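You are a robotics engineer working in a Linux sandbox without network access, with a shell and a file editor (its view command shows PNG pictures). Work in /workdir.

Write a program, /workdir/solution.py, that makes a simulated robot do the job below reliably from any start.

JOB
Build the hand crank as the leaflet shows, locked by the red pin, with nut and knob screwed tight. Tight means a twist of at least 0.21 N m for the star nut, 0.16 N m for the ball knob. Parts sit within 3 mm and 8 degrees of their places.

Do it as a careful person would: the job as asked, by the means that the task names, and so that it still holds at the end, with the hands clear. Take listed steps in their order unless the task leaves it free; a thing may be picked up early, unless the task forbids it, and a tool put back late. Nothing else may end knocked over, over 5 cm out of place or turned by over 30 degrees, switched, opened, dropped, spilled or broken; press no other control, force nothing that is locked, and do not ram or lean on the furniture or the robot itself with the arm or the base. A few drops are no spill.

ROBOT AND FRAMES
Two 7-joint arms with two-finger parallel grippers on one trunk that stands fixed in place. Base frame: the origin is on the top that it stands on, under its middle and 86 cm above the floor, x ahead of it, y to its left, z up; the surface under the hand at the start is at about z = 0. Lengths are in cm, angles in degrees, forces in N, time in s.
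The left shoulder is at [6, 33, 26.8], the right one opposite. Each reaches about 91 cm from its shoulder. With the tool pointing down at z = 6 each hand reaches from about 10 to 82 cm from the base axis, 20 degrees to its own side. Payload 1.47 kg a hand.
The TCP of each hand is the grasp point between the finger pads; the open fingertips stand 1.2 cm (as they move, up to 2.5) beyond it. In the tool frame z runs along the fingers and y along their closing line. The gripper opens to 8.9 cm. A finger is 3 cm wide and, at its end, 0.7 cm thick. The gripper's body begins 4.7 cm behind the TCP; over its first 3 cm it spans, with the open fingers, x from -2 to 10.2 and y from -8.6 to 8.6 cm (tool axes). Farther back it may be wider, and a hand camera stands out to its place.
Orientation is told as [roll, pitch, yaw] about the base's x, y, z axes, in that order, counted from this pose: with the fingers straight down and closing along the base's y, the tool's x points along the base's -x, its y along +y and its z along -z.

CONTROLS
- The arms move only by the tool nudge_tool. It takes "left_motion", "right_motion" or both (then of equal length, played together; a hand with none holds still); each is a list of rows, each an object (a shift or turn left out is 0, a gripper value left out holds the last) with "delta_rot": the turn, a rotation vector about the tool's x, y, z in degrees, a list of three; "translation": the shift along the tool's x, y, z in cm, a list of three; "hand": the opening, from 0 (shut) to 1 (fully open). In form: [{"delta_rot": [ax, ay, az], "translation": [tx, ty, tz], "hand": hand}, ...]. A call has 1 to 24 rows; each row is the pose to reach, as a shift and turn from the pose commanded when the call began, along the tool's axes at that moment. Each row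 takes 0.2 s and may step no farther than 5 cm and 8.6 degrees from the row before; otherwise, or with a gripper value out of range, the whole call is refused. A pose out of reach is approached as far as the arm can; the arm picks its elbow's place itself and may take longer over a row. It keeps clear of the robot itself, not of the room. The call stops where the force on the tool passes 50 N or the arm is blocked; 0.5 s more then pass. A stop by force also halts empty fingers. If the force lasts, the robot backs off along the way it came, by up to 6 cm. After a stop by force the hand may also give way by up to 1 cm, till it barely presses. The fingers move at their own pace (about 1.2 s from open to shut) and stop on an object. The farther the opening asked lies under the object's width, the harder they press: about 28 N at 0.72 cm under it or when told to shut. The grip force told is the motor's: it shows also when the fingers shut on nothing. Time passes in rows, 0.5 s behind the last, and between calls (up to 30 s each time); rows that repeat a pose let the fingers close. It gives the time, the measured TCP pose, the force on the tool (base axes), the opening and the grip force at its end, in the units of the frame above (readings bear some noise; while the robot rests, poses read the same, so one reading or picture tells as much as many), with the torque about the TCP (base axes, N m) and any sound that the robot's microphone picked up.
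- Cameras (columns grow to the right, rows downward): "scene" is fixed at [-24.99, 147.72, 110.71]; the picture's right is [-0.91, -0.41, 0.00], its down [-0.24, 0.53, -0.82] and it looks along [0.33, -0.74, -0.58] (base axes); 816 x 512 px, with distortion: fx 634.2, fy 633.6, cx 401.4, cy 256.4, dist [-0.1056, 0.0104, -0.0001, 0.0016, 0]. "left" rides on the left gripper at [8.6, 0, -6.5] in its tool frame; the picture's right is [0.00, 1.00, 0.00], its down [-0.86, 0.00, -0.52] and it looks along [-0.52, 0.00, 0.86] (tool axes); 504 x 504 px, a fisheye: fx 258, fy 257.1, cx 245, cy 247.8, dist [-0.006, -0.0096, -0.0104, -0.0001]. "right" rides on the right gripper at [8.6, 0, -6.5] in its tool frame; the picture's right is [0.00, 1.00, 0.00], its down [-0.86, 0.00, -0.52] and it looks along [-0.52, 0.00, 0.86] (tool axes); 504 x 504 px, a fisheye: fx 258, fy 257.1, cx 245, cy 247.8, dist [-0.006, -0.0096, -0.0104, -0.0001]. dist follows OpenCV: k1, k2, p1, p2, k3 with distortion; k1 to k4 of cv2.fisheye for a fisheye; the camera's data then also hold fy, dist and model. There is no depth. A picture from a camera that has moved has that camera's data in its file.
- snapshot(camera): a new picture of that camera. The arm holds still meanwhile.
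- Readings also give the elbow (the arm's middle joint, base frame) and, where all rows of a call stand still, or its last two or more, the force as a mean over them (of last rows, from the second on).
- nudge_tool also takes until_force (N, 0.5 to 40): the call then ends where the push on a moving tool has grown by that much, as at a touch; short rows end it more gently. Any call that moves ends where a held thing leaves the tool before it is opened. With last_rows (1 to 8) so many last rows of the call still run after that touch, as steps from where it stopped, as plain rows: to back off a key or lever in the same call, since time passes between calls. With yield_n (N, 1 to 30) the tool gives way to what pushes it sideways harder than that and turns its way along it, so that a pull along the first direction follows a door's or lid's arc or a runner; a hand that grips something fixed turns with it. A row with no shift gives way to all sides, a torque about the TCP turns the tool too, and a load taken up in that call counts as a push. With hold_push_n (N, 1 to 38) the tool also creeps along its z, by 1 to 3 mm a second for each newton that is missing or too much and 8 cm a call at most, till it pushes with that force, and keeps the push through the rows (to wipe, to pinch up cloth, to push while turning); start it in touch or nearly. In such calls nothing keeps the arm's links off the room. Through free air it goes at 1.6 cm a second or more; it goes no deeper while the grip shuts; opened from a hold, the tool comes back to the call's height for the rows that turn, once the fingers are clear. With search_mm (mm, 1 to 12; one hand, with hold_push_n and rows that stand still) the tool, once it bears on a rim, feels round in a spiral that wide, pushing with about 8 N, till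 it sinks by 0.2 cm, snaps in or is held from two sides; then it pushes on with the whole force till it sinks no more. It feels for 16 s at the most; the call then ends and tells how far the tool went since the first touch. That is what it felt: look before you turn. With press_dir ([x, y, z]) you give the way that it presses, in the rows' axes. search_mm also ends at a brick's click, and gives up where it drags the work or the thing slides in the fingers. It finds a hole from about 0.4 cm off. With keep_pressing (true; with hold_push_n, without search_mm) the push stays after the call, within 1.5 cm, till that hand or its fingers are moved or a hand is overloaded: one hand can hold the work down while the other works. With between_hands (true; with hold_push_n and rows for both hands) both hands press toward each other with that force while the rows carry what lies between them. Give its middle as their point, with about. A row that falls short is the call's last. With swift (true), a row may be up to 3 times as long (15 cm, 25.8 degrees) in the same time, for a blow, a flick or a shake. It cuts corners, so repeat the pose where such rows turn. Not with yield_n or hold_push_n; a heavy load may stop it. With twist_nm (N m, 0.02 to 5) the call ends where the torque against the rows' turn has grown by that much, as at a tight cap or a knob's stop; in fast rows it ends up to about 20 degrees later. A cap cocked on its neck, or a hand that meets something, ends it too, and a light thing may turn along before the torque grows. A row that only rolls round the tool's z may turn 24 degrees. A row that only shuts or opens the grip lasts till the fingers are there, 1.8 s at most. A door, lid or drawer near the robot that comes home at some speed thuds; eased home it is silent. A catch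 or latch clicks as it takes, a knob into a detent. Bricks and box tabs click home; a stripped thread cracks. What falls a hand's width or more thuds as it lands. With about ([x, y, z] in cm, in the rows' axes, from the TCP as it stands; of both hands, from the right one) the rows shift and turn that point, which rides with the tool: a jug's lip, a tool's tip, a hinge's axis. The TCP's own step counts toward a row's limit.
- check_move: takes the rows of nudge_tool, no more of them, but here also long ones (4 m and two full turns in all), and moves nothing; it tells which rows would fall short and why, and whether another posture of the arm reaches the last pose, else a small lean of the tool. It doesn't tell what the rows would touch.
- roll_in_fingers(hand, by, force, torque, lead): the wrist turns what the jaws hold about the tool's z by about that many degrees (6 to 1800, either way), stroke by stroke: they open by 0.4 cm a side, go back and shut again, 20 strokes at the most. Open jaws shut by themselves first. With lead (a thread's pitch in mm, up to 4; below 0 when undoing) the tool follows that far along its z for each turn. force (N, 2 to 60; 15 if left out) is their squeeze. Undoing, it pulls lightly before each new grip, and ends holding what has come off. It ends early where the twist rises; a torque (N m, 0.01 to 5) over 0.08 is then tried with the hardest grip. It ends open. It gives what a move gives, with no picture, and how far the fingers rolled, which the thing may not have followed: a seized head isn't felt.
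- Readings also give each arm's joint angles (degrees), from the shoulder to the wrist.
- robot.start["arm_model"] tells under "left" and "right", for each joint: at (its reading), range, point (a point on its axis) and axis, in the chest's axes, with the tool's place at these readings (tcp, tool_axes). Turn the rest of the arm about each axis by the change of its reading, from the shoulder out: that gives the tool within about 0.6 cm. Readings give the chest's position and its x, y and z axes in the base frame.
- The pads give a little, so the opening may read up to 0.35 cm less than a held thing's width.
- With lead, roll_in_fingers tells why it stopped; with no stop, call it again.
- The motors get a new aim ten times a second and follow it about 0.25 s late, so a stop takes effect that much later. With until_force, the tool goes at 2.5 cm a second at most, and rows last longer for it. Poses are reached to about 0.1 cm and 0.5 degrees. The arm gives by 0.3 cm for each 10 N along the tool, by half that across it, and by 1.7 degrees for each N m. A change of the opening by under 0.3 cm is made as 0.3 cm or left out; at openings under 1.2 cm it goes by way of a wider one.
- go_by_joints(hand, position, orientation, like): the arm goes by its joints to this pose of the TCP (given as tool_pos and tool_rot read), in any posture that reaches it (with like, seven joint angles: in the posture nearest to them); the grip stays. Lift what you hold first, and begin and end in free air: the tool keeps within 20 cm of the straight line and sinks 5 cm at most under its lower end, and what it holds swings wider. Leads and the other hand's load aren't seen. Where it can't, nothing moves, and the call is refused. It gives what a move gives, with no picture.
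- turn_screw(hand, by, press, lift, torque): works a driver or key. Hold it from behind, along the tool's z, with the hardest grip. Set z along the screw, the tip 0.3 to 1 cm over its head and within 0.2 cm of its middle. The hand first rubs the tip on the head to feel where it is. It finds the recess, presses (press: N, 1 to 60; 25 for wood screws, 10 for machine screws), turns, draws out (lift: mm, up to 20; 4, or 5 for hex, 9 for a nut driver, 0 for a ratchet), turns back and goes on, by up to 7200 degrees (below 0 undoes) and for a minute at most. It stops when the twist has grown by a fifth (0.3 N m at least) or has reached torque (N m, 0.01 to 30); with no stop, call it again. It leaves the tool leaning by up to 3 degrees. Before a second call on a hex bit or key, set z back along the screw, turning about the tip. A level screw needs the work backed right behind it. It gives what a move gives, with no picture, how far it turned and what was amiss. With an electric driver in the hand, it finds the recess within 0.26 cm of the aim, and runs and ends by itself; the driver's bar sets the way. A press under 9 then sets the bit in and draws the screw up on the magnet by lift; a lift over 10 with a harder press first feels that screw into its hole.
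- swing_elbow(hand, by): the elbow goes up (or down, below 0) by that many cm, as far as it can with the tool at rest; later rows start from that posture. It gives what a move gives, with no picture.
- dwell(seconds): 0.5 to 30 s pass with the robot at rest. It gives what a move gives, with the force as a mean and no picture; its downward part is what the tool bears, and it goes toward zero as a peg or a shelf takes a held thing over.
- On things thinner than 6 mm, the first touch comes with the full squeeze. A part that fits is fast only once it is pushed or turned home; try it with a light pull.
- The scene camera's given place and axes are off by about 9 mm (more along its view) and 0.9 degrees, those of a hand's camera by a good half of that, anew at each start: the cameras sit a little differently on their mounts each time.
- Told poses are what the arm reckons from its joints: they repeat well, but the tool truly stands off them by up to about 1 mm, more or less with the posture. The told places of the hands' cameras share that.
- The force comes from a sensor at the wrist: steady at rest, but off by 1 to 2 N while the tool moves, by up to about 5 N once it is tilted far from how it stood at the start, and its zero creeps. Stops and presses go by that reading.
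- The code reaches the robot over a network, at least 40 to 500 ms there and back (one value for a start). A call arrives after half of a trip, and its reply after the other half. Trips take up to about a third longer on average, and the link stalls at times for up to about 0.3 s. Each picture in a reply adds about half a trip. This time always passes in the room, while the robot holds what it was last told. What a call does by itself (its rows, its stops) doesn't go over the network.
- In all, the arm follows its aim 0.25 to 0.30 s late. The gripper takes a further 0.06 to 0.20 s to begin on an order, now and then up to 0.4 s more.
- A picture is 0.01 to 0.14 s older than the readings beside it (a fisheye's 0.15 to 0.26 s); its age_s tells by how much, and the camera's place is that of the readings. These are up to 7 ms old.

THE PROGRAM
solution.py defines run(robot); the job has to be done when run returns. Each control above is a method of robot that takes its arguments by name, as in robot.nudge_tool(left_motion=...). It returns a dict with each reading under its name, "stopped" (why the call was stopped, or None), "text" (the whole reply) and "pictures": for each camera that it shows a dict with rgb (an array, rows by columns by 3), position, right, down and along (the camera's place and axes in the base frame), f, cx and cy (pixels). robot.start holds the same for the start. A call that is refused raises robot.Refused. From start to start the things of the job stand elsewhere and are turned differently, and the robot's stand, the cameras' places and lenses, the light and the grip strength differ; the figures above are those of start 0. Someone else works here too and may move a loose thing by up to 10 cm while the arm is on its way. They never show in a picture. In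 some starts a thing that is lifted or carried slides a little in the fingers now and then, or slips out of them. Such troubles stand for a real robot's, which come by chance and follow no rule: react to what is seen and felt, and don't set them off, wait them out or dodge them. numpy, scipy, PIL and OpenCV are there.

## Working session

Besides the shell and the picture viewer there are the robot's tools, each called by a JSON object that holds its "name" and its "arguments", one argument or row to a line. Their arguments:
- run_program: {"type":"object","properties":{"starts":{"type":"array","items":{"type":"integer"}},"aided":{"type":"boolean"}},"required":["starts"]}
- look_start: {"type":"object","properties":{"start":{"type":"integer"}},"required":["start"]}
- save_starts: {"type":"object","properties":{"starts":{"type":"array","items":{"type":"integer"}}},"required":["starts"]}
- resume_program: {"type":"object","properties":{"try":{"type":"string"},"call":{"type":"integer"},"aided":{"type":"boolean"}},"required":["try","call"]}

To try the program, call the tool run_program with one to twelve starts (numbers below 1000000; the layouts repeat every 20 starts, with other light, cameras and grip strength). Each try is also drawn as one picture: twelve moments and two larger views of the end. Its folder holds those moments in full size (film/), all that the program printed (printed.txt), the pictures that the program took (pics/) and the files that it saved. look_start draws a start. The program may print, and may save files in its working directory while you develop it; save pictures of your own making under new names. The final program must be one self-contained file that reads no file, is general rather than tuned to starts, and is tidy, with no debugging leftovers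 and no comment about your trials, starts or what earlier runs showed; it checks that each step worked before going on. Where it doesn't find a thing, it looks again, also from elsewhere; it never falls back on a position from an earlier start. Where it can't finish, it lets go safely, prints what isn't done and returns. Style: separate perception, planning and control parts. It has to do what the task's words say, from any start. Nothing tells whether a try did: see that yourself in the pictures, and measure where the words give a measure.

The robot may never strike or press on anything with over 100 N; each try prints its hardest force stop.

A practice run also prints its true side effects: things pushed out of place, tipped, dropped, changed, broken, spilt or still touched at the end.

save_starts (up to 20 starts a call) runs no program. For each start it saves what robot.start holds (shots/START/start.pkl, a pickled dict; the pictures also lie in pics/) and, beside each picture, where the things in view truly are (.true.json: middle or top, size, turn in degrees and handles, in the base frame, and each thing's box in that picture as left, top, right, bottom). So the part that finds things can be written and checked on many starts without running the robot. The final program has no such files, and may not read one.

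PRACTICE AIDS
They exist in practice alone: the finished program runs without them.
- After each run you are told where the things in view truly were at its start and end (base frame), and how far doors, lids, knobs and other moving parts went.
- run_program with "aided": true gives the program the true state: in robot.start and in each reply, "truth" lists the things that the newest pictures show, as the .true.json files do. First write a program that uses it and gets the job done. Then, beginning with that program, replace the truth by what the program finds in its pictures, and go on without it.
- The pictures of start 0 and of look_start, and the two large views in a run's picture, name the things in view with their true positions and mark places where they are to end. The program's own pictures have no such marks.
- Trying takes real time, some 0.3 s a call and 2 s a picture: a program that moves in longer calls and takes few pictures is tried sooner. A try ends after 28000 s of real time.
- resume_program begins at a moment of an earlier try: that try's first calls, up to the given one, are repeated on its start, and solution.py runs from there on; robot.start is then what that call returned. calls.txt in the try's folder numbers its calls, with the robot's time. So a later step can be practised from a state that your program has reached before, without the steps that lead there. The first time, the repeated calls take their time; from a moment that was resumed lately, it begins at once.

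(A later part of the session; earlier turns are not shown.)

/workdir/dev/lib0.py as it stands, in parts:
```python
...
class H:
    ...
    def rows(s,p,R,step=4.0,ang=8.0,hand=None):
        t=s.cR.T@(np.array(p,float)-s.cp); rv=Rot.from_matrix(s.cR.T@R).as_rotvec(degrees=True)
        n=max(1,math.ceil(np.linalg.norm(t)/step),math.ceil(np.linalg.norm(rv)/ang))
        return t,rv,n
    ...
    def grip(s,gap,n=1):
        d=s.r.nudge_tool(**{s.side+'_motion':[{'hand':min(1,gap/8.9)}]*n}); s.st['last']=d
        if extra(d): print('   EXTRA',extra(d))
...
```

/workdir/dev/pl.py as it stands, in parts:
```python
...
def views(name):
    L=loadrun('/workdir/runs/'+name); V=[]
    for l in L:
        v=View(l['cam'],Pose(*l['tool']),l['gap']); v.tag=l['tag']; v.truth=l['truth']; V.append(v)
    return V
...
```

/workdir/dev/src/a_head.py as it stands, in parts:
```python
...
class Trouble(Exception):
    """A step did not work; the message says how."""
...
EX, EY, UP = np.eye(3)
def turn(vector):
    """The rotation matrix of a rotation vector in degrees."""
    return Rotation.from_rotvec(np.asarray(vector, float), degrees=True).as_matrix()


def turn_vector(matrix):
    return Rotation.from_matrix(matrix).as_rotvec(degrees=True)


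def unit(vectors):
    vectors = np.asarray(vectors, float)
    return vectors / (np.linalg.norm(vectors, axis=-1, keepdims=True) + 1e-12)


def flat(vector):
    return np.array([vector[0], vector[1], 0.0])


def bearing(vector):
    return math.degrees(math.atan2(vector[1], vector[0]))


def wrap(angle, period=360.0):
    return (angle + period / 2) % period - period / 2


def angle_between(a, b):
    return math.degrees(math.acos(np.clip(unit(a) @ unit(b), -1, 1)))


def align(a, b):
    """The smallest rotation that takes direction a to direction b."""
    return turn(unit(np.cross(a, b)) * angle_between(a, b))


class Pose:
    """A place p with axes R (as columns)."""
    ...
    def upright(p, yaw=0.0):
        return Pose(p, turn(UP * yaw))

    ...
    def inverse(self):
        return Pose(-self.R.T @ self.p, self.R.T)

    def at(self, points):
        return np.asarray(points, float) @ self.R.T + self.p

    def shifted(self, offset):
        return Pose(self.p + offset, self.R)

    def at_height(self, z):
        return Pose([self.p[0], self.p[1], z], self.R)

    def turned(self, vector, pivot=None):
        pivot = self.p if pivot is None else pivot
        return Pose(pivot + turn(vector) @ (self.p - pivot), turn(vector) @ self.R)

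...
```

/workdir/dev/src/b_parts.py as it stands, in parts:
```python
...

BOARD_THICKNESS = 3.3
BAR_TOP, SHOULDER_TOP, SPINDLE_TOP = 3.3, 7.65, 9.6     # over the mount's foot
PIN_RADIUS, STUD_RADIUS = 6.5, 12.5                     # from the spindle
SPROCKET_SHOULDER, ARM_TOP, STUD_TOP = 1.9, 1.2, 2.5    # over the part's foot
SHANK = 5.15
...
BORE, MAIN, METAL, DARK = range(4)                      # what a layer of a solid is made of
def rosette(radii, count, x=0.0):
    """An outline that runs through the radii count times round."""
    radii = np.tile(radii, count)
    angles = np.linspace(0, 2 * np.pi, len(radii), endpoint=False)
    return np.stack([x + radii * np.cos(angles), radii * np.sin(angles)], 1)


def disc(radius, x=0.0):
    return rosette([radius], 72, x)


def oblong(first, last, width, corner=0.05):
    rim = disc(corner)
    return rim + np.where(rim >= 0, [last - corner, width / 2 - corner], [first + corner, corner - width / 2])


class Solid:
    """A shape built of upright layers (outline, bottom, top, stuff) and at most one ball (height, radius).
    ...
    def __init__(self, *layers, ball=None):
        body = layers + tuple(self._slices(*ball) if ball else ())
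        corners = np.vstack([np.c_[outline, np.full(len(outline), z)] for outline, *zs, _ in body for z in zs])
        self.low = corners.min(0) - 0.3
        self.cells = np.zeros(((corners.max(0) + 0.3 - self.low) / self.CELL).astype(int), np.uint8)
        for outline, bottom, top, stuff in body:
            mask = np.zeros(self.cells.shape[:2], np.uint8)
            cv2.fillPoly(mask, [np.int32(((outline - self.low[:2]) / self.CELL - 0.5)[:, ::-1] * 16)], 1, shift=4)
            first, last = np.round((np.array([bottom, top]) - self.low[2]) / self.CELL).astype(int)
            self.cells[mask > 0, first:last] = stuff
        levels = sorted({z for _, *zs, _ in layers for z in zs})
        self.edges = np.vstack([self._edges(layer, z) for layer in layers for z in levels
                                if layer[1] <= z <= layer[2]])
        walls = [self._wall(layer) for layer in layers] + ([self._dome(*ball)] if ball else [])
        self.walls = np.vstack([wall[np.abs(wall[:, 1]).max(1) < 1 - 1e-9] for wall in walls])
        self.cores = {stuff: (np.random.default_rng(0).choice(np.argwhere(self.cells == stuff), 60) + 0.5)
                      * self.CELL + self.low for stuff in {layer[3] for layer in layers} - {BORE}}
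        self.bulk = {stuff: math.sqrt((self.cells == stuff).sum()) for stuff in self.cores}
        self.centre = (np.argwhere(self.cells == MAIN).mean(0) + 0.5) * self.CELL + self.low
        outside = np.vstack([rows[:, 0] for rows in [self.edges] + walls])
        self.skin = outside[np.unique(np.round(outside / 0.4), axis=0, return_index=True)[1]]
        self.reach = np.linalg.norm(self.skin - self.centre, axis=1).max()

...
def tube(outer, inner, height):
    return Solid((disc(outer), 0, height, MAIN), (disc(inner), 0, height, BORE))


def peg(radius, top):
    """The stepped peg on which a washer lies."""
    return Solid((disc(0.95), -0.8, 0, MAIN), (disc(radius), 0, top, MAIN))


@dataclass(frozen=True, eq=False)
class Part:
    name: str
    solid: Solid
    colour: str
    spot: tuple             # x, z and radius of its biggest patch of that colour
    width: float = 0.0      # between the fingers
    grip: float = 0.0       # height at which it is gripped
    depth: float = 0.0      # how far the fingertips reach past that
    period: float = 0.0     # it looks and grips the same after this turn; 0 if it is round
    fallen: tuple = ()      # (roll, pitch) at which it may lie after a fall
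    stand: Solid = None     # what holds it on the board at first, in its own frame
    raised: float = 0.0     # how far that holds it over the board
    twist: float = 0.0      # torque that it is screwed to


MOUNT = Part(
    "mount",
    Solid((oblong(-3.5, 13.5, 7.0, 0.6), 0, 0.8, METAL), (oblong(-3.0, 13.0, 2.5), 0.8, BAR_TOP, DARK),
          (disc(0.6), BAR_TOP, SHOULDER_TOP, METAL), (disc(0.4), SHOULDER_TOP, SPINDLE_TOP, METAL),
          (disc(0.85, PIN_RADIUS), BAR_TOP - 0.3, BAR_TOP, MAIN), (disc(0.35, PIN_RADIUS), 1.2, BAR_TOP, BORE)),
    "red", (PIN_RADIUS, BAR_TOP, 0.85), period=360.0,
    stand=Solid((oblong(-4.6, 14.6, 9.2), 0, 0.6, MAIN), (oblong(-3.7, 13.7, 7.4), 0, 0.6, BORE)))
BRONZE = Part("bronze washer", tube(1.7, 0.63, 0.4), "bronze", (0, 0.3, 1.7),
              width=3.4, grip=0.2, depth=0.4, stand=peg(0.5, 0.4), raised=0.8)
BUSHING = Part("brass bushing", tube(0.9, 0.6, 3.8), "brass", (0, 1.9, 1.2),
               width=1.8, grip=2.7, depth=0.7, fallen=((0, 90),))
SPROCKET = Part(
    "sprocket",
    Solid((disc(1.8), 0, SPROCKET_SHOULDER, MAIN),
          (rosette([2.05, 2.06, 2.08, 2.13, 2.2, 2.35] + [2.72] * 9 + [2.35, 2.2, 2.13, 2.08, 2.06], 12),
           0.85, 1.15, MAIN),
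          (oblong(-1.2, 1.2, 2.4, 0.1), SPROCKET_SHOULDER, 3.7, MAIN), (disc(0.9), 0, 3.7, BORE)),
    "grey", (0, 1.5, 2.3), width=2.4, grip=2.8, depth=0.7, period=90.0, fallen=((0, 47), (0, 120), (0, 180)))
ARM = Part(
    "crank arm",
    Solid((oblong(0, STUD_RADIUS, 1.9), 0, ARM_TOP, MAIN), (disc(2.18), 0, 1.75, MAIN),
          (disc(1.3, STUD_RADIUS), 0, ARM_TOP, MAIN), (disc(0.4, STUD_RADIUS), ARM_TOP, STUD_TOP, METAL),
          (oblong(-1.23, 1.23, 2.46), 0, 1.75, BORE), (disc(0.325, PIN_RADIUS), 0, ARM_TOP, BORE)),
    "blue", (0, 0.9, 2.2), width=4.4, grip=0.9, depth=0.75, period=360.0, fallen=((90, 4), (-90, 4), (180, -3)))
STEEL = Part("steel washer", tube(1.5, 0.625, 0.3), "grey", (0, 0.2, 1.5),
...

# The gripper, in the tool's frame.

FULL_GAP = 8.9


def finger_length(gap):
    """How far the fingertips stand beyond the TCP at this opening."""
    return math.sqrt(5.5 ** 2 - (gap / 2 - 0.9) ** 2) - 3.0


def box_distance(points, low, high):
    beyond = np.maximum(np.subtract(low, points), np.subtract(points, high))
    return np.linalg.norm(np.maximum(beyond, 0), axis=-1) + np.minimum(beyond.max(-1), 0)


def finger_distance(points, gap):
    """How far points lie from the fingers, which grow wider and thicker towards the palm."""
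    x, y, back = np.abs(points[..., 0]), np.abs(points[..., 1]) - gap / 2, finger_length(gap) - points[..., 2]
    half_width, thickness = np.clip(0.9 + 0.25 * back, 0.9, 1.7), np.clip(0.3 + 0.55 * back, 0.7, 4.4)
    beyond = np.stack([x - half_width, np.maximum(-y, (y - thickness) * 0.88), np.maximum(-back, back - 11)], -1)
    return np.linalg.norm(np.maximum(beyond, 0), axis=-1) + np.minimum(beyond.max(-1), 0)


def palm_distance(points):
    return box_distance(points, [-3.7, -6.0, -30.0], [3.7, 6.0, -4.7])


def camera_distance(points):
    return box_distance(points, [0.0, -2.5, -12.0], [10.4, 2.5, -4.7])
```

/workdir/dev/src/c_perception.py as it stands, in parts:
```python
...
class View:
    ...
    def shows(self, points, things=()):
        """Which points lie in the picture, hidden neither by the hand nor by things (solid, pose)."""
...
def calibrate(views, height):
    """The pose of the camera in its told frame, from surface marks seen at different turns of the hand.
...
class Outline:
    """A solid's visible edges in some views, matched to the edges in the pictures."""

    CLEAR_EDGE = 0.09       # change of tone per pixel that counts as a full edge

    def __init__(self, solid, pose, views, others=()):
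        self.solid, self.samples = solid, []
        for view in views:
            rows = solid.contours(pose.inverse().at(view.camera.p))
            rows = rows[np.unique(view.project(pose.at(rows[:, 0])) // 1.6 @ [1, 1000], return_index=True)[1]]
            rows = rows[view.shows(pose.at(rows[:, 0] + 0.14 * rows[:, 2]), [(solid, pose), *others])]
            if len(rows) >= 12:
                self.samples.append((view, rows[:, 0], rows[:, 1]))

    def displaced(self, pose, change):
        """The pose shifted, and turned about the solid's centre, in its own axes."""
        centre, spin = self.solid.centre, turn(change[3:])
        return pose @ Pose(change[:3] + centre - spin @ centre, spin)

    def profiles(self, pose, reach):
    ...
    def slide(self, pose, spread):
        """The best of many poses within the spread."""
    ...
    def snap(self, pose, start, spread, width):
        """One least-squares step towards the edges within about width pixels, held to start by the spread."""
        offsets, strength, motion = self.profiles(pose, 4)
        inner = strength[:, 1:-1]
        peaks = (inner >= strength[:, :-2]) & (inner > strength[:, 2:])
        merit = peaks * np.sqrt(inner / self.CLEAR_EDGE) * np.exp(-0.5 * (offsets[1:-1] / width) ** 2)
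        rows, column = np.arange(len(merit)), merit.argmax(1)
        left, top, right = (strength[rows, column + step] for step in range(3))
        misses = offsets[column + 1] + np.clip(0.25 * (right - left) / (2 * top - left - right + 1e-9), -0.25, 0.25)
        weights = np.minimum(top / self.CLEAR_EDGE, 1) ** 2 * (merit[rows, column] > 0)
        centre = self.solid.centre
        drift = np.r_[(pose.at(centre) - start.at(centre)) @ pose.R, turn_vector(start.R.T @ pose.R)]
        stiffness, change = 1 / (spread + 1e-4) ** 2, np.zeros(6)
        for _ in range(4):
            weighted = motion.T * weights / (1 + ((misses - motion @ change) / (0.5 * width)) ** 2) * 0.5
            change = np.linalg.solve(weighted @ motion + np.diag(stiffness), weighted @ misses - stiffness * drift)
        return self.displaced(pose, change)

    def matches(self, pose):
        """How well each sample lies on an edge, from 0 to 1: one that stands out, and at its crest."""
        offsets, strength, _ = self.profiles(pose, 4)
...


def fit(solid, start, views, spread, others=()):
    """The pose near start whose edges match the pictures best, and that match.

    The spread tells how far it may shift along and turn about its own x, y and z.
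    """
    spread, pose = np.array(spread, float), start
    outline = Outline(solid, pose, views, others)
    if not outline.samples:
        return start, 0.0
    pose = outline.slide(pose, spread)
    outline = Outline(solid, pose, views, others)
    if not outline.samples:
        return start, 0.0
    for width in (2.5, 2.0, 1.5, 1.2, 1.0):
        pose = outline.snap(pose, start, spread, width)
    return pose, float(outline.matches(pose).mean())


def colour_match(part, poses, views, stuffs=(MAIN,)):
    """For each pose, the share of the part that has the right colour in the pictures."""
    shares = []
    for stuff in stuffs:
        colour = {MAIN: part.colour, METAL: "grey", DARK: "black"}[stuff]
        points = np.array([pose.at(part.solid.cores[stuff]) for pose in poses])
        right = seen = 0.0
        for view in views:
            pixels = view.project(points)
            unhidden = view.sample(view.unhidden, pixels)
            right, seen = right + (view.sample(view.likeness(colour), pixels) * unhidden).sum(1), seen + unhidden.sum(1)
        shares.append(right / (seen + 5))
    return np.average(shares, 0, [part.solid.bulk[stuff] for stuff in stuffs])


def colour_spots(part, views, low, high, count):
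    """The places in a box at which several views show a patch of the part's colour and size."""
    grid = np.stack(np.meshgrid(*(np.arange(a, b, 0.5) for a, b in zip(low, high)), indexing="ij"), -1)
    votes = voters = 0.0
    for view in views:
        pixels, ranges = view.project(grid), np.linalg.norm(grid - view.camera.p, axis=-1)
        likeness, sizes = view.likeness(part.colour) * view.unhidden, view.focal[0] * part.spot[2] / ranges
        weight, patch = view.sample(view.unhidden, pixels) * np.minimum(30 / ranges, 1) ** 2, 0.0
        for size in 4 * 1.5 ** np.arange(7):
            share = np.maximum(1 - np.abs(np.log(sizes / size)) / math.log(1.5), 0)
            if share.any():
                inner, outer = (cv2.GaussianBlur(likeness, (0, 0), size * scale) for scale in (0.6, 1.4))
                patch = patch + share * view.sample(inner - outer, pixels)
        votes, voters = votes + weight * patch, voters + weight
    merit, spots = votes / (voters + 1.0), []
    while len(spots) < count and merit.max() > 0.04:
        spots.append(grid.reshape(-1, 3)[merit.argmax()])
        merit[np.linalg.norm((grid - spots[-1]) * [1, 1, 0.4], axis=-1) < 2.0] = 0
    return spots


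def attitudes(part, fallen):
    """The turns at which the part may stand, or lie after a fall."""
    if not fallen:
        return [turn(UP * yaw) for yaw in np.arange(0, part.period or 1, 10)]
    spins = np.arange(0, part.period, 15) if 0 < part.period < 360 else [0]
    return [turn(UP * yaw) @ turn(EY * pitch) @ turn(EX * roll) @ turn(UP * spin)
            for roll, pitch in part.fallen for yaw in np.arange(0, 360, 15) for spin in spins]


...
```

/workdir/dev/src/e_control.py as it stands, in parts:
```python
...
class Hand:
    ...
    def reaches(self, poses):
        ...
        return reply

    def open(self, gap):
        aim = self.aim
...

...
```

```bash
cd /workdir/dev; python - <<'E'
s=open('src/b_parts.py').read()
a=s.index('@dataclass(frozen=True, eq=False)'); b=s.index('# The gripper, in the tool')
s=s[:a]+'''@dataclass(frozen=True, eq=False)
class Part:
    name: str
    solid: Solid
    colour: str
    spots: tuple            # (x, z) at which a patch of that colour may be centred
    patch: float            # radius of such a patch
    width: float = 0.0      # between the fingers
    grip: float = 0.0       # height at which it is gripped
    depth: float = 0.0      # how far the fingertips reach past that
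    period: float = 0.0     # it looks and grips the same after this turn; 0 if it is round
    fallen: tuple = ()      # (roll, pitch) at which it may lie after a fall
    stand: Solid = None     # what holds it on the board at first, in its own frame
    raised: float = 0.0     # how far that holds it over the board
    seat: float = 0.0       # its height over the mount's foot when it sits on the spindle
    entry: float = 0.0      # how far over its seat it first meets the work
    rim: float = 0.0        # how far over its seat lies the last rim on which it may land
    slack: float = 0.3      # a touch this far over its seat counts as arrived
    pressed: bool = False   # it may have to be pressed home
    thread: float = 0.0     # how far over its seat its thread takes
    twist: float = 0.0      # torque that it is screwed to


MOUNT = Part(
    "mount",
    Solid((oblong(-3.5, 13.5, 7.0, 0.6), 0, 0.8, METAL), (oblong(-3.0, 13.0, 2.5), 0.8, BAR_TOP, DARK),
          (disc(0.6), BAR_TOP, SHOULDER_TOP, METAL), (disc(0.4), SHOULDER_TOP, SPINDLE_TOP, METAL),
          (disc(0.85, PIN_RADIUS), BAR_TOP - 0.3, BAR_TOP, MAIN), (disc(0.35, PIN_RADIUS), 1.2, BAR_TOP, BORE)),
    "red", ((PIN_RADIUS, BAR_TOP),), 0.85, period=360.0,
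    stand=Solid((oblong(-4.6, 14.6, 9.2), 0, 0.6, MAIN), (oblong(-3.7, 13.7, 7.4), 0, 0.6, BORE)))
BRONZE = Part(
    "bronze washer", tube(1.7, 0.63, 0.4), "bronze", ((0, 0.3),), 1.7,
    width=3.4, grip=0.2, depth=0.4, fallen=((0, 20),), stand=peg(0.5, 0.4), raised=0.8,
    seat=3.3, entry=6.3, rim=4.35)
BUSHING = Part(
    "brass bushing", tube(0.9, 0.6, 3.8), "brass", ((0, 1.9),), 1.2,
    width=1.8, grip=2.7, depth=0.7, fallen=((0, 90),), seat=3.7, entry=5.9, rim=3.95, pressed=True)
SPROCKET = Part(
    "sprocket",
    Solid((disc(1.8), 0, SPROCKET_SHOULDER, MAIN),
          (rosette([2.05, 2.06, 2.08, 2.13, 2.2, 2.35] + [2.72] * 9 + [2.35, 2.2, 2.13, 2.08, 2.06], 12),
           0.85, 1.15, MAIN),
          (oblong(-1.2, 1.2, 2.4, 0.1), SPROCKET_SHOULDER, 3.7, MAIN), (disc(0.9), 0, 3.7, BORE)),
    "grey", ((0, 1.5),), 2.3, width=2.4, grip=2.8, depth=0.7, period=90.0, fallen=((0, 47), (0, 120), (0, 180)),
    seat=3.7, entry=5.9, rim=3.85, pressed=True)
ARM = Part(
    "crank arm",
    Solid((oblong(0, STUD_RADIUS, 1.9), 0, ARM_TOP, MAIN), (disc(2.18), 0, 1.75, MAIN),
          (disc(1.3, STUD_RADIUS), 0, ARM_TOP, MAIN), (disc(0.4, STUD_RADIUS), ARM_TOP, STUD_TOP, METAL),
          (oblong(-1.23, 1.23, 2.46), 0, 1.75, BORE), (disc(0.325, PIN_RADIUS), 0, ARM_TOP, BORE)),
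    "blue", tuple((x, 0.8) for x in np.arange(-1.5, 13, 1.5)), 1.2,
    width=4.4, grip=0.9, depth=0.75, period=360.0, fallen=((0, -15), (0, 15), (90, 4), (-90, 4), (180, -3)),
    seat=5.6, entry=4.0, rim=1.85, pressed=True)
STEEL = Part(
    "steel washer", tube(1.5, 0.625, 0.3), "grey", ((0, 0.2),), 1.5,
    width=3.0, grip=0.15, depth=0.2, fallen=((0, 20),), stand=peg(0.5, 0.4), raised=0.8,
    seat=7.5, entry=2.1, rim=0.15, slack=0.08)
NUT = Part(
    "star nut",
    Solid((disc(0.9), 0, 0.6, MAIN), (rosette([1.7, 1.66, 1.5, 1.38, 1.33, 1.38, 1.5, 1.66], 6), 0.6, 1.6, MAIN),
          (disc(0.42), 0, 1.6, BORE)),
    "orange", ((0, 1.1),), 1.5, width=3.12, grip=1.1, depth=0.7, period=60.0, fallen=((0, 42), (0, 90), (0, 180)),
    seat=7.8, entry=1.8, rim=1.2, thread=0.7, twist=0.34)
PIN = Part(
    "red pin", Solid((disc(0.3), 0, SHANK, METAL), (disc(0.88), SHANK, 6.75, MAIN)), "red", ((0, 6.0),), 0.95,
    width=1.8, grip=6.0, depth=0.6, fallen=((0, 85), (0, 180)),
    stand=Solid((oblong(-1.1, 1.1, 2.2), -0.2, 4.8, MAIN), (disc(0.4), 0, 4.8, BORE)), raised=0.2,
    entry=SHANK, rim=1.9, pressed=True)
KNOB = Part(
    "ball knob", Solid((disc(1.1), 0, 1.0, MAIN), (disc(0.42), 0, 0.4, BORE), ball=(2.25, 1.9)),
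    "black", ((0, 2.25),), 1.9, width=3.8, grip=2.25, depth=1.25, fallen=((0, 64), (0, 110)),
    entry=1.3, rim=1.1, thread=0.75, twist=0.27)

LEAFLET_ORDER = (BRONZE, BUSHING, SPROCKET, ARM, STEEL, NUT, PIN, KNOB)


def seat_pose(part, poses):
    """Where a part is to sit, given the poses of the mount and of the parts that are on it."""
    mount = poses[MOUNT]
    if part is KNOB:
        return poses[ARM] @ Pose([STUD_RADIUS, 0, ARM_TOP])
    if part is PIN:
        return Pose(poses[ARM].at([PIN_RADIUS, 0, ARM_TOP]) - UP * SHANK, mount.R)
    boss = wrap(poses[SPROCKET].yaw - mount.yaw, SPROCKET.period) if part is ARM else 0.0
    return mount @ Pose.upright(UP * part.seat, boss)


def floor_under(points, mount):
    """The height of the board, or beside it of the bench, under the points."""
    on_board = box_distance(mount.inverse().at(points)[..., :2], *BOARD_CORNERS) < 0
    return np.where(on_board, mount.p[2], mount.p[2] - BOARD_THICKNESS)


def room_behind(points, mount):
    """How far the points stay before the leaflet, which leans behind the board, and the cabinet over it."""
    _, back, height = mount.inverse().at(points).T
    return np.where(height < 28, 13.0 + 0.5 * height, 16.5) - back


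'''+s[b:]
s=s.replace('''BOARD_THICKNESS = 3.3
''','''BOARD_THICKNESS = 3.3
BOARD_CORNERS = (-25.0, -15.5), (35.0, 11.5)            # in the mount's frame
''')
s=s.replace('''        outside = np.vstack([rows[:, 0] for rows in [self.edges] + walls])
''','''        tops = np.argwhere((self.cells[::6, ::6, :-1] != BORE) & (self.cells[::6, ::6, 1:] == BORE))
        outside = np.vstack([rows[:, 0] for rows in [self.edges] + walls]
                            + [(tops * [6, 6, 1] + [0.5, 0.5, 1]) * self.CELL + self.low])
''')
s=s.replace('''FULL_GAP = 8.9

''','''FULL_GAP = 8.9
FINGERS_DOWN = np.diag([-1.0, 1.0, -1.0])
WRIST = np.array([0.0, 0.0, -28.0])
BODY_CORNERS = np.array([[x, y * side, z] for side in (-1, 1) for x, y, z in (
    (-3.7, 6, -4.7), (3.7, 6, -4.7), (-2, 8.6, -4.7), (10.4, 2.5, -4.7), (10.4, 2.5, -12),
    (-5, 5, -17), (5, 5, -17), (-6, 6, -34), (6, 6, -34))])


def tool_axes(yaw):
    return turn(UP * yaw) @ FINGERS_DOWN


def tool_yaw(axes):
    return bearing(axes[:, 1]) - 90.0

''')
s=s.replace('''def box_distance(''','''def finger_corners(gap):
    return np.array([[x, side * (gap / 2 + y), finger_length(gap)]
                     for x in (-0.9, 0.9) for side in (-1, 1) for y in (0, 0.7)])


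def box_distance(''')
open('src/b_parts.py','w').write(s)

s=open('src/c_perception.py').read()
s=s.replace('''    def __init__(self, solid, pose, views, others=()):
        self.solid, self.samples = solid, []
        for view in views:
''','''    def __init__(self, part, pose, views, others=(), axes=np.eye(3)):
        solid, self.pivot, self.axes, self.samples = part.solid, UP * part.grip, axes, []
        for view in views:
''')
s=s.replace('"""A solid\'s visible edges','"""A part\'s visible edges')
s=s.replace('''        """The pose shifted, and turned about the solid's centre, in its own axes."""
        centre, spin = self.solid.centre, turn(change[3:])
        return pose @ Pose(change[:3] + centre - spin @ centre, spin)
''','''        """The pose shifted along the axes, and turned about them at the part's grip."""
        return pose.turned(self.axes @ change[3:], pose.at(self.pivot)).shifted(self.axes @ change[:3])
''')
s=s.replace('''        centre = self.solid.centre
        drift = np.r_[(pose.at(centre) - start.at(centre)) @ pose.R, turn_vector(start.R.T @ pose.R)]
''','''        drift = np.ravel([pose.at(self.pivot) - start.at(self.pivot), turn_vector(pose.R @ start.R.T)] @ self.axes)
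''')
a=s.index('def fit(solid'); b=s.index('def colour_match')
s=s[:a]+'''def fit(part, start, views, spread, others=(), axes=np.eye(3)):
    """The pose near start whose edges match the pictures best, and that match.

    The spread tells how far the part may shift along and turn about the three axes.
    """
    spread = np.array(spread, float)
    outline = Outline(part, start, views, others, axes)
    if not outline.samples:
        return start, 0.0
    pose = outline.slide(start, spread)
    outline = Outline(part, pose, views, others, axes)
    if not outline.samples:
        return start, 0.0
    for width in (2.5, 2.0, 1.5, 1.2, 1.0):
        pose = outline.snap(pose, start, spread, width)
    return pose, float(outline.matches(pose).mean())


'''+s[b:]
s=s.replace("part.spot[2] / ranges","part.patch / ranges")
a=s.index('def attitudes(part')
s=s[:a]+'''def colour_climb(part, pose, views):
    """The pose nearby, at the same tilt, at which the part's colours match best."""
    random, centre = np.random.default_rng(0), part.solid.centre
    for scale in (1.0, 0.6, 0.3):
        steps = random.normal(size=(80, 4)) * [0.5, 0.5, 0.2, 5.0] * scale
        trials = [pose] + [pose.turned(UP * step[3], pose.at(centre)).shifted(step[:3]) for step in steps]
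        pose = trials[np.argmax(colour_match(part, trials, views, list(part.solid.cores)))]
    return pose


def attitudes(part, fallen):
    """The turns at which the part may stand, or lie after a fall."""
    if not fallen:
        return [turn(UP * yaw) for yaw in np.arange(0, part.period or 1, 10)]
    spins = np.arange(0, part.period, 15) if 0 < part.period < 360 else [0]
    return [turn(UP * yaw) @ turn(EY * pitch) @ turn(EX * roll) @ turn(UP * spin)
            for roll, pitch in part.fallen for yaw in np.arange(0, 360, 15) for spin in spins]


def leeway(part, shift, lift, lean, spin):
    """A spread for a fit; an upright round part has no spin to tell."""
    return [shift, shift, lift, lean, lean, spin if part.period or lean > 6 else 0.0]


class Scene:
    """What is known of the work: the poses of the mount and the parts, kept up from pictures."""

    SURE = 0.55

    def __init__(self, views):
        self.mounting = calibrate(views, BOARD_THICKNESS)
        self.poses, self.stands, self.fitted = {}, [], []
        self.correct(views)
        level = BOARD_THICKNESS + BAR_TOP
        mount, sure = self._find(MOUNT, views, [10, -20, level - 1.5], [55, 70, level + 1.6])
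        if sure < self.SURE:
            raise Trouble("the mount was not seen")
        self.poses[MOUNT] = mount

    @property
    def mount(self):
        return self.poses[MOUNT]

    @property
    def board(self):
        return self.mount.p[2]

    def correct(self, views):
        for view in views:
            view.camera = view.told @ self.mounting

    def set_board(self, height, views):
        """Takes the felt height of the board; what the pictures got wrong is the camera's height."""
        self.mounting = self.mounting.shifted(views[0].told.R.T @ UP * (height - self.board))
        self.correct(views)
        self.poses[MOUNT] = self.mount.at_height(height)
        self.track_mount(views)
        self.stands.append((MOUNT.stand, self.mount))

    def things(self, *without):
        """All that stands about, as (solid, pose)."""
        return [(part.solid, pose) for part, pose in self.poses.items() if part not in without] + self.stands

    def on_seat(self, part, pose):
        """Whether the part, so posed, is on its way down to its seat."""
        offset = seat_pose(part, self.poses).inverse().at(pose.p)
        return np.hypot(*offset[:2]) < 0.6 and -0.6 < offset[2] < part.entry - 0.2 and pose.tilt < 25

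    def track_mount(self, views, *load):
        """Follows the mount, which has some play in its frame, and with it all that is on it."""
        for shift in (0.15, 0.6):
            pose, match = fit(MOUNT, self.mount, views, leeway(MOUNT, shift, 0, 0, 4 * shift),
                              [*self.things(MOUNT), *load])
            if match > 0.65:
                change = pose @ self.mount.inverse()
                self.poses.update({part: change @ self.poses[part] for part in [MOUNT, *self.fitted]})
                return
        raise Trouble("the mount is not where it was")

    def track_arm(self, views, *load):
        """Follows the crank arm as it turns on the spindle."""
        others, last = [*self.things(ARM), *load], self.poses[ARM]
        hub = Pose([*self.mount.p[:2], last.p[2]], last.R)
        for turns in ([0], np.arange(-180, 180, 8)):
            poses = [hub.turned(UP * yaw) for yaw in turns]
            start = poses[np.argmax(colour_match(ARM, poses, views))]
            pose, match = fit(ARM, start, views, leeway(ARM, 0.04, 0.04, 1.0, 4.0), others)
            if match > 0.65:
                self.poses[ARM] = pose
                return
        raise Trouble("the crank arm is not seen on the spindle")

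    def confirm(self, part, views, shift=0.3):
        """Fits a part anew where it was last seen. False if it is no longer there."""
        last = self.poses[part]
        free = last.tilt > 0.1
        pose, edges = fit(part, last, views, leeway(part, shift, 0.03 * free, 3.0 * free, 4.0), self.things(part))
        if self._judge(part, pose, edges, views) < self.SURE:
            return False
        self.poses[part] = pose
        return True

    def inspect(self, part, views):
        """Looks for a part on its seat or on the way down to it. False if it is not there."""
        seat, others = seat_pose(part, self.poses), self.things(part)
        spins = np.arange(0, part.period, 20) if part is NUT else [0]
        fits = [fit(part, seat @ Pose.upright(UP * height, spin), views, leeway(part, 0.1, 0.3, 3.0, 8.0), others)
                for height in np.arange(0, part.entry, 0.6) for spin in spins]
        pose, edges = max(fits, key=lambda found: found[1])
        pose, edges = fit(part, pose, views, leeway(part, 0.1, 0.2, 3.0, 3.0), others)
        if self._judge(part, pose, edges, views) < self.SURE:
            return False
        self.poses[part] = pose
        return True

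    def locate(self, part, views, dropped=False):
        """Looks for a loose part on and round the board. False if it is not seen."""
        self.poses.pop(part, None)
        corners = self.mount.at([[x, y, 0] for x, _ in BOARD_CORNERS for _, y in BOARD_CORNERS])
        low, high = corners.min(0) - [8, 12, 0], corners.max(0) + [2, 12, 0]
        spot = part.spots[0][1]
        found = [self._find(part, views, low + UP * (spot - 0.5), high + UP * (spot + part.raised + 0.6))]
        if dropped or found[0][1] < 0.75:
            found += [self._find(part, views, low - UP * BOARD_THICKNESS, high + UP * (spot + 5), fallen)
                      for fallen in (False, True)]
        pose, sure = max(found, key=lambda pair: pair[1] + 0.04 * (pair[0].tilt < 0.1))
        if sure < self.SURE:
            return False
        self.poses[part] = pose
        if not any(stand is part.stand for stand, _ in self.stands):
            self.stands += self._standing(part, pose)
        return True

    def in_hand(self, part, hold, view):
        """The part's pose in the tool's frame as one picture shows it, and how well that matches."""
        spread = [0.3, 0.08, 0.3, 1.0, 5.0, 3.0 if part.period else 0.0]
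        pose, match = fit(part, view.tool @ hold, [view], spread, self.things(part), view.tool.R)
        return view.tool.inverse() @ pose, match

    def _standing(self, part, pose):
        """The part's stand as a list of (solid, pose), if the part is posed as on that."""
        on_stand = part.raised and pose.tilt < 0.1 and abs(pose.p[2] - self.board - part.raised) < 0.35
        return [(part.stand, Pose(pose.p, self.mount.R))] if on_stand else []

    def _judge(self, part, pose, edges, views):
        """How sure it is that the part lies so: by its edges, its colour and the board under it."""
        sure = edges * min(colour_match(part, [pose], views)[0] / 0.35, 1)
        return sure * (0.7 if part is not MOUNT and self._over_floor(part, pose) < -0.3 else 1)

    def _over_floor(self, part, pose):
        points = pose.at(part.solid.skin)
        return (points[:, 2] - floor_under(points, self.mount)).min()

    def _rested(self, part, pose):
        """The pose let down or raised onto the board or the part's stand, if it is near to that."""
        gaps = [self._over_floor(part, pose) - rest for rest in (0, part.raised * (pose.tilt < 0.1))]
        gap = min(gaps, key=abs)
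        return pose.shifted(-UP * gap) if abs(gap) < 0.35 else pose

    def _find(self, part, views, low, high, fallen=False):
        """The part's likeliest pose within a box, and how sure that is."""
        best, turns, others = (Pose(), 0.0), attitudes(part, fallen), self.things(part)
        for place in colour_spots(part, views, low, high, 4):
            near = sorted((view for view in views if view.shows(place[None])[0]),
                          key=lambda view: np.linalg.norm(view.camera.p - place))[:4]
            if len(near) < 2:
                continue
            poses = [Pose(place - axes @ [x, 0, z], axes) for axes in turns for x, z in part.spots]
            ranking = np.argsort(-colour_match(part, poses, near, list(part.solid.cores)))
            for index in ranking[:16 if fallen else 3]:
                pose = colour_climb(part, poses[index], near) if part is ARM else poses[index]
                pose, _ = fit(part, pose, near, leeway(part, 0.4, 0.4, 10.0 * fallen, 8.0), others)
                stand = [] if part is MOUNT else self._standing(part, pose)
                pose, edges = fit(part, pose, near, leeway(part, 0.2, 0.2, 8.0 * fallen, 4.0), others + stand)
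                sure = self._judge(part, pose, edges, near)
                if sure > best[1]:
                    best = (pose if part is MOUNT else self._rested(part, pose), sure)
        return best
'''
open('src/c_perception.py','w').write(s)
E
cat > src/d_planning.py <<'E'


# =============================================================================
# Planning
# =============================================================================

WORK_YAW = -90.0        # the middle of the left wrist's range, with the camera beside the work
CLEAR_LEVEL = 11.3      # over the board: what hangs no lower than this passes over all the work
OPEN_BY = 1.6           # the fingers come down this much wider than the part
LEANS = (0, 7, 10, 14, 22, 30, 40, 50, 60)

# Hand poses (x, y, z, yaw) from which the camera sees the board, and others for a second look.
LOOKOUTS = (
    ((32, 46, 26, -90), (32, 30, 26, -90), (32, 14, 26, -90), (32, -2, 26, -90),
     (30, 10, 22, -150), (32, 22, 24, -210), (32, 34, 22, -270), (28, 34, 22, -180)),
    ((30, 58, 24, -130), (39, 44, 22, -90), (39, 26, 22, -90), (39, 8, 22, -90),
     (34, -14, 24, -90), (24, 2, 21, -120), (25, 18, 21, -120), (27, 40, 21, -120)),
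)
PARKED = Pose([34, -27, 31], tool_axes(60))


def lookouts(group):
    return [Pose(place, tool_axes(yaw)) for *place, yaw in group]


def seat_lookouts(seat, mount):
    """Two hand poses from which the camera sees a seat, from steeply above and at a slant."""
    over = Pose(seat.p, tool_axes(mount.yaw)).at_height(mount.p[2] + 16.2)
    return [over.shifted(mount.R[:, 0] * ahead) for ahead in (4.0, -6.0)]


def route(start, wrist, goals, shoulder, step, swing):
    """Poses from start through the goals, turning the way for which the last joint, now at wrist, has room."""
    poses = []
    for goal in goals:
        yaw = wrap(tool_yaw(goal.R) - tool_yaw(start.R))
        wrist += yaw - wrap(bearing(goal.at(WRIST) - shoulder) - bearing(start.at(WRIST) - shoulder))
        yaw, wrist = yaw + wrap(wrist) - wrist, wrap(wrist)
        lean = turn_vector(start.R.T @ turn(UP * -yaw) @ goal.R)
        count = math.ceil(max(np.linalg.norm(goal.p - start.p) / step, (abs(yaw) + np.linalg.norm(lean)) / swing, 1))
        poses += [Pose(start.p + (goal.p - start.p) * s, turn(UP * yaw * s) @ start.R @ turn(lean * s))
                  for s in np.arange(1, count + 1) / count]
        start = goal
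    return poses


def overpass(start, goal, board, load=()):
    """Poses over start and over goal between which the hand, with the load's points, clears the work."""
    points = np.vstack([finger_corners(0.0), BODY_CORNERS, *load])
    level = board + CLEAR_LEVEL - min((points @ pose.R[2]).min() for pose in (start, goal))
    return [pose.at_height(max(level, pose.p[2])) for pose in (start, goal)]


def hold_lean(hold):
    """The angle between the fingers and the axis of the part that they hold."""
    return 180.0 - hold.tilt


def centred(part, hold):
    """The hold as closed fingers leave it: midway between them and square to their pads."""
    axes = align(hold.axis, hold.axis * [1, 0, 1]) @ hold.R
    if 0 < part.period < 360:
        axes = axes @ turn(UP * wrap(bearing(axes[1]) - 90.0, part.period))
    return Pose(hold.at(UP * part.grip) * [1, 0, 1] - axes[:, 2] * part.grip, axes)


def holds(part, pose, mount):
    """The ways to grip a part that lies so, each as the part's pose in the tool's frame."""
    if pose.tilt > 8 and part.period in (0, 360):
        level = bearing(pose.R.T @ np.cross(UP, pose.axis))
        azimuths = level + np.arange(0, 360, 15)
    else:
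        azimuths = 90.0 + np.arange(0, 360, part.period if 0 < part.period < 360 else 15)
    for azimuth in azimuths:
        closing = pose.R @ turn(UP * azimuth) @ EX
        if abs(closing[2]) > 0.5:
            continue
        down = unit(closing * closing[2] - UP)
        along = unit(closing * (closing @ pose.axis) - pose.axis)
        leaning = [turn(closing * lean * side) @ down for lean in LEANS for side in (-1, 1) if lean or side > 0]
        for approach in leaning + [along] * (0.1 < angle_between(along, down) < 60):
            lean = angle_between(approach, -pose.axis)
            depth = part.depth - min(0.9 * math.sin(math.radians(lean)), part.depth - 0.12)
            tool = Pose(pose.at(UP * part.grip) + approach * (depth - finger_length(part.width)),
                        np.stack([np.cross(closing, approach), closing, approach], 1))
            tips = tool.at(finger_corners(part.width))
            sunk = max((floor_under(tips, mount) + 0.05 - tips[:, 2]).max(), 0.0)
            if sunk * -approach[2] < depth + 0.05:
                yield tool.shifted(UP * sunk).inverse() @ pose


def spins(part, pose):
    """The pose in all the turns about its axis that are as good."""
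    step = part.period if part in (SPROCKET, ARM) else 15
    return [pose @ Pose.upright([0, 0, 0], spin) for spin in np.arange(0, 360, step)]


class Planner:
    """Chooses grips and places that keep the hand clear of the scene and within the arm's reach."""

    def __init__(self, scene, shoulder, reaches):
        self.scene, self.shoulder, self.reaches = scene, shoulder, reaches

    def _points(self, *without):
        return np.vstack([pose.at(solid.skin) for solid, pose in self.scene.things(*without)])

    def _clear(self, tool, gap, points, finger_room):
        """Whether the hand can come straight down to this pose."""
        corners, mount = tool.at(BODY_CORNERS), self.scene.mount
        if (np.linalg.norm(flat(tool.at(WRIST) - self.shoulder)) < 17.0 or room_behind(corners, mount).min() < 0
                or (corners[:, 2] - floor_under(corners, mount)).min() < 0.6):
            return False
        local = tool.inverse().at(np.vstack([points - UP * lift for lift in (0, 1.5, 4)]))
        return (finger_distance(local, gap).min() > finger_room
                and min(palm_distance(local).min(), camera_distance(local).min()) > 0.6)

    def _effort(self, tool, yaw, per_degree):
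        return abs(wrap(tool_yaw(tool.R) - yaw)) * per_degree + angle_between(tool.axis, -UP) * 0.2

    def transfer(self, part, start, goals):
        """The cheapest (hold, goal) that takes a part from where it lies to one of the goals, or None."""
        scene, pose = self.scene, self.scene.poses[part]
        around, stands = self._points(part), self._points(*scene.poses)
        itself = pose.at(part.solid.skin)
        options = []
        for hold in holds(part, pose, scene.mount):
            grasp = pose @ hold.inverse()
            effort = self._effort(grasp, WORK_YAW, 0.03) + hold_lean(hold) * 0.6
            options += [(effort + self._effort(goal @ hold.inverse(), scene.mount.yaw, 0.1), hold, goal)
                        for goal in goals]
        gap, verdicts = part.width + OPEN_BY, {}

        def good(tool, test):
            key = tuple(np.r_[tool.p * 2, tool.R.ravel() * 20].round())
            if key not in verdicts:
                verdicts[key] = test()
            return verdicts[key]

        room = -0.25 if scene.on_seat(part, pose) else 0.1
        for _, hold, goal in sorted(options, key=lambda option: option[0]):
            grasp, release = pose @ hold.inverse(), goal @ hold.inverse()
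            there = [*overpass(start, grasp, scene.board), grasp]
            onward = [*overpass(grasp, release, scene.board, [hold.at(part.solid.skin)]), release]
            if (good(grasp, lambda: self._clear(grasp, gap, np.vstack([around, stands]), room)
                     and self._clear(grasp, gap, itself, -0.05) and self.reaches(there))
                    and good(release, lambda: self._clear(release, part.width + 0.6, around, -0.25)
                             and self.reaches(there + onward))):
                return hold, goal
        return None

    def free_place(self, part):
        """The spot on the board, within easy reach, that has most room round it."""
        mount, points = self.scene.mount, self._points(part)[::5]
        (left, near), (right, far) = np.array(BOARD_CORNERS) + [[7, 6], [-7, -8]]
        spots = mount.at([[x, y, 0] for x in np.arange(left, right) for y in np.arange(near, far)])
        room = np.linalg.norm((spots[:, None] - points)[..., :2], axis=-1).min(1)
        return spots[np.argmax(np.minimum(room, 9) + np.minimum(np.linalg.norm(flat_rows(spots - self.shoulder)), 26))]

    def rests(self, part, axes):
        """The part lying with this tilt on a free spot, at each heading for which there is room."""
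        spot, points = self.free_place(part), self._points(part)[::5]
        poses = []
        for yaw in np.arange(0, 360, 15):
            pose = Pose(R=turn(UP * yaw) @ axes)
            skin = pose.at(part.solid.skin)
            pose = pose.shifted(spot - [*pose.at(part.solid.centre)[:2], skin[:, 2].min()])
            if np.linalg.norm((pose.at(part.solid.skin)[::5, None] - points)[..., :2], axis=-1).min() > 0.8:
                poses.append(pose)
        return poses
E
python - <<'E'
s=open('/workdir/dev/src/d_planning.py').read()
s=s.replace('''        return spots[np.argmax(np.minimum(room, 9) + np.minimum(np.linalg.norm(flat_rows(spots - self.shoulder)), 26))]
''','''        reach = np.linalg.norm((spots - self.shoulder)[:, :2], axis=-1)
        return spots[np.argmax(np.minimum(room, 9) + np.minimum(reach, 26))]
''')
open('/workdir/dev/src/d_planning.py','w').write(s)
E
cat ../runs/029_start7/printed.txt | head -5 | cut -c1-400; sed -n 1,40p src/x_probe.py
```

```text
{'stopped': None, 'text': 'every row is in reach', 'every row is in reach': '', 'truth': [{'name': 'bronze thrust washer', 'centre': [21.8, 38.0, 4.3], 'size': [3.4, 3.4, 0.4], 'yaw': -90.0, 'tilt': 0, 'foot_top_z': [4.1, 4.5]}, {'name': 'brass bushing', 'centre': [25.3, 45.5, 5.2], 'size': [1.8, 1.8, 3.8], 'yaw': -90.0, 'tilt': 0, 'foot_top_z': [3.3, 7.1]}, {'name': 'chain sprocket', 'centre': [3
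{'stopped': None, 'text': "left hand would fall short: row 3 (row 3: the arm would meet the robot's body; short by 7.9 cm and 0.0 degrees; no clear posture reaches the last pose from here; it does with the tool turned by [0.0, 15.0, 0.0] degrees about the base axes)", 'left hand would fall short': "row 3 (row 3: the arm would meet the robot's body; short by 7.9 cm and 0.0 degrees; no clear posture
11 ['xxx.', 'xxxx', 'xxxx'] ['xxx']
13 ['xx..', 'xxxx', 'xxxx'] ['xx.']
15 ['x...', 'x...', 'xxxx'] ['x..']

def run(robot):
    h = Hand(robot, 'left'); r = Hand(robot, 'right'); r.move(Pose([34, -27, 31], tool_axes(60)))
    h.move(Pose([32, 26, 22], tool_axes(-90)))
    def ok(goal, show=False):
        rows = h.line(goal.at_height(19), 12, 30) + [goal]
        rep = robot.check_move(left_motion=h._rows(rows))
        if show: print({k: v for k, v in rep.items() if k != 'pictures'})
        return rep['text']
    def T(p, yaw, lean): return Pose(p, tool_axes(yaw) @ turn(EY * -lean))
    ok(T([30, 30, 6], -90, 0), True); ok(T([20.8, 30, 6.5], -90, 0), True)
    good = ok(T([30, 30, 6], -90, 0))[:25]
    short = lambda t: '.' if 'short' not in t else 'x'
    for d in (11, 13, 15, 16, 17, 18, 19):
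        print(d, [''.join(short(ok(T([6 + d, 33, 6], yaw, lean))) for lean in (0, 6, 12, 20)) for yaw in (-180, -130, -90)], [''.join(short(ok(T([6 + d, 33, 6], yaw, -lean))) for lean in (6, 12, 20)) for yaw in (-45,)])
    for p in ([30, 42, 5], [30, 8, 5]):
        print(p, [(yaw, ''.join(short(ok(T(p, yaw, lean))) for lean in (-65, -45, 30))) for yaw in range(-315, 1, 45)])
    print(ok(T([30, 42, 5], -180, -65)))
```

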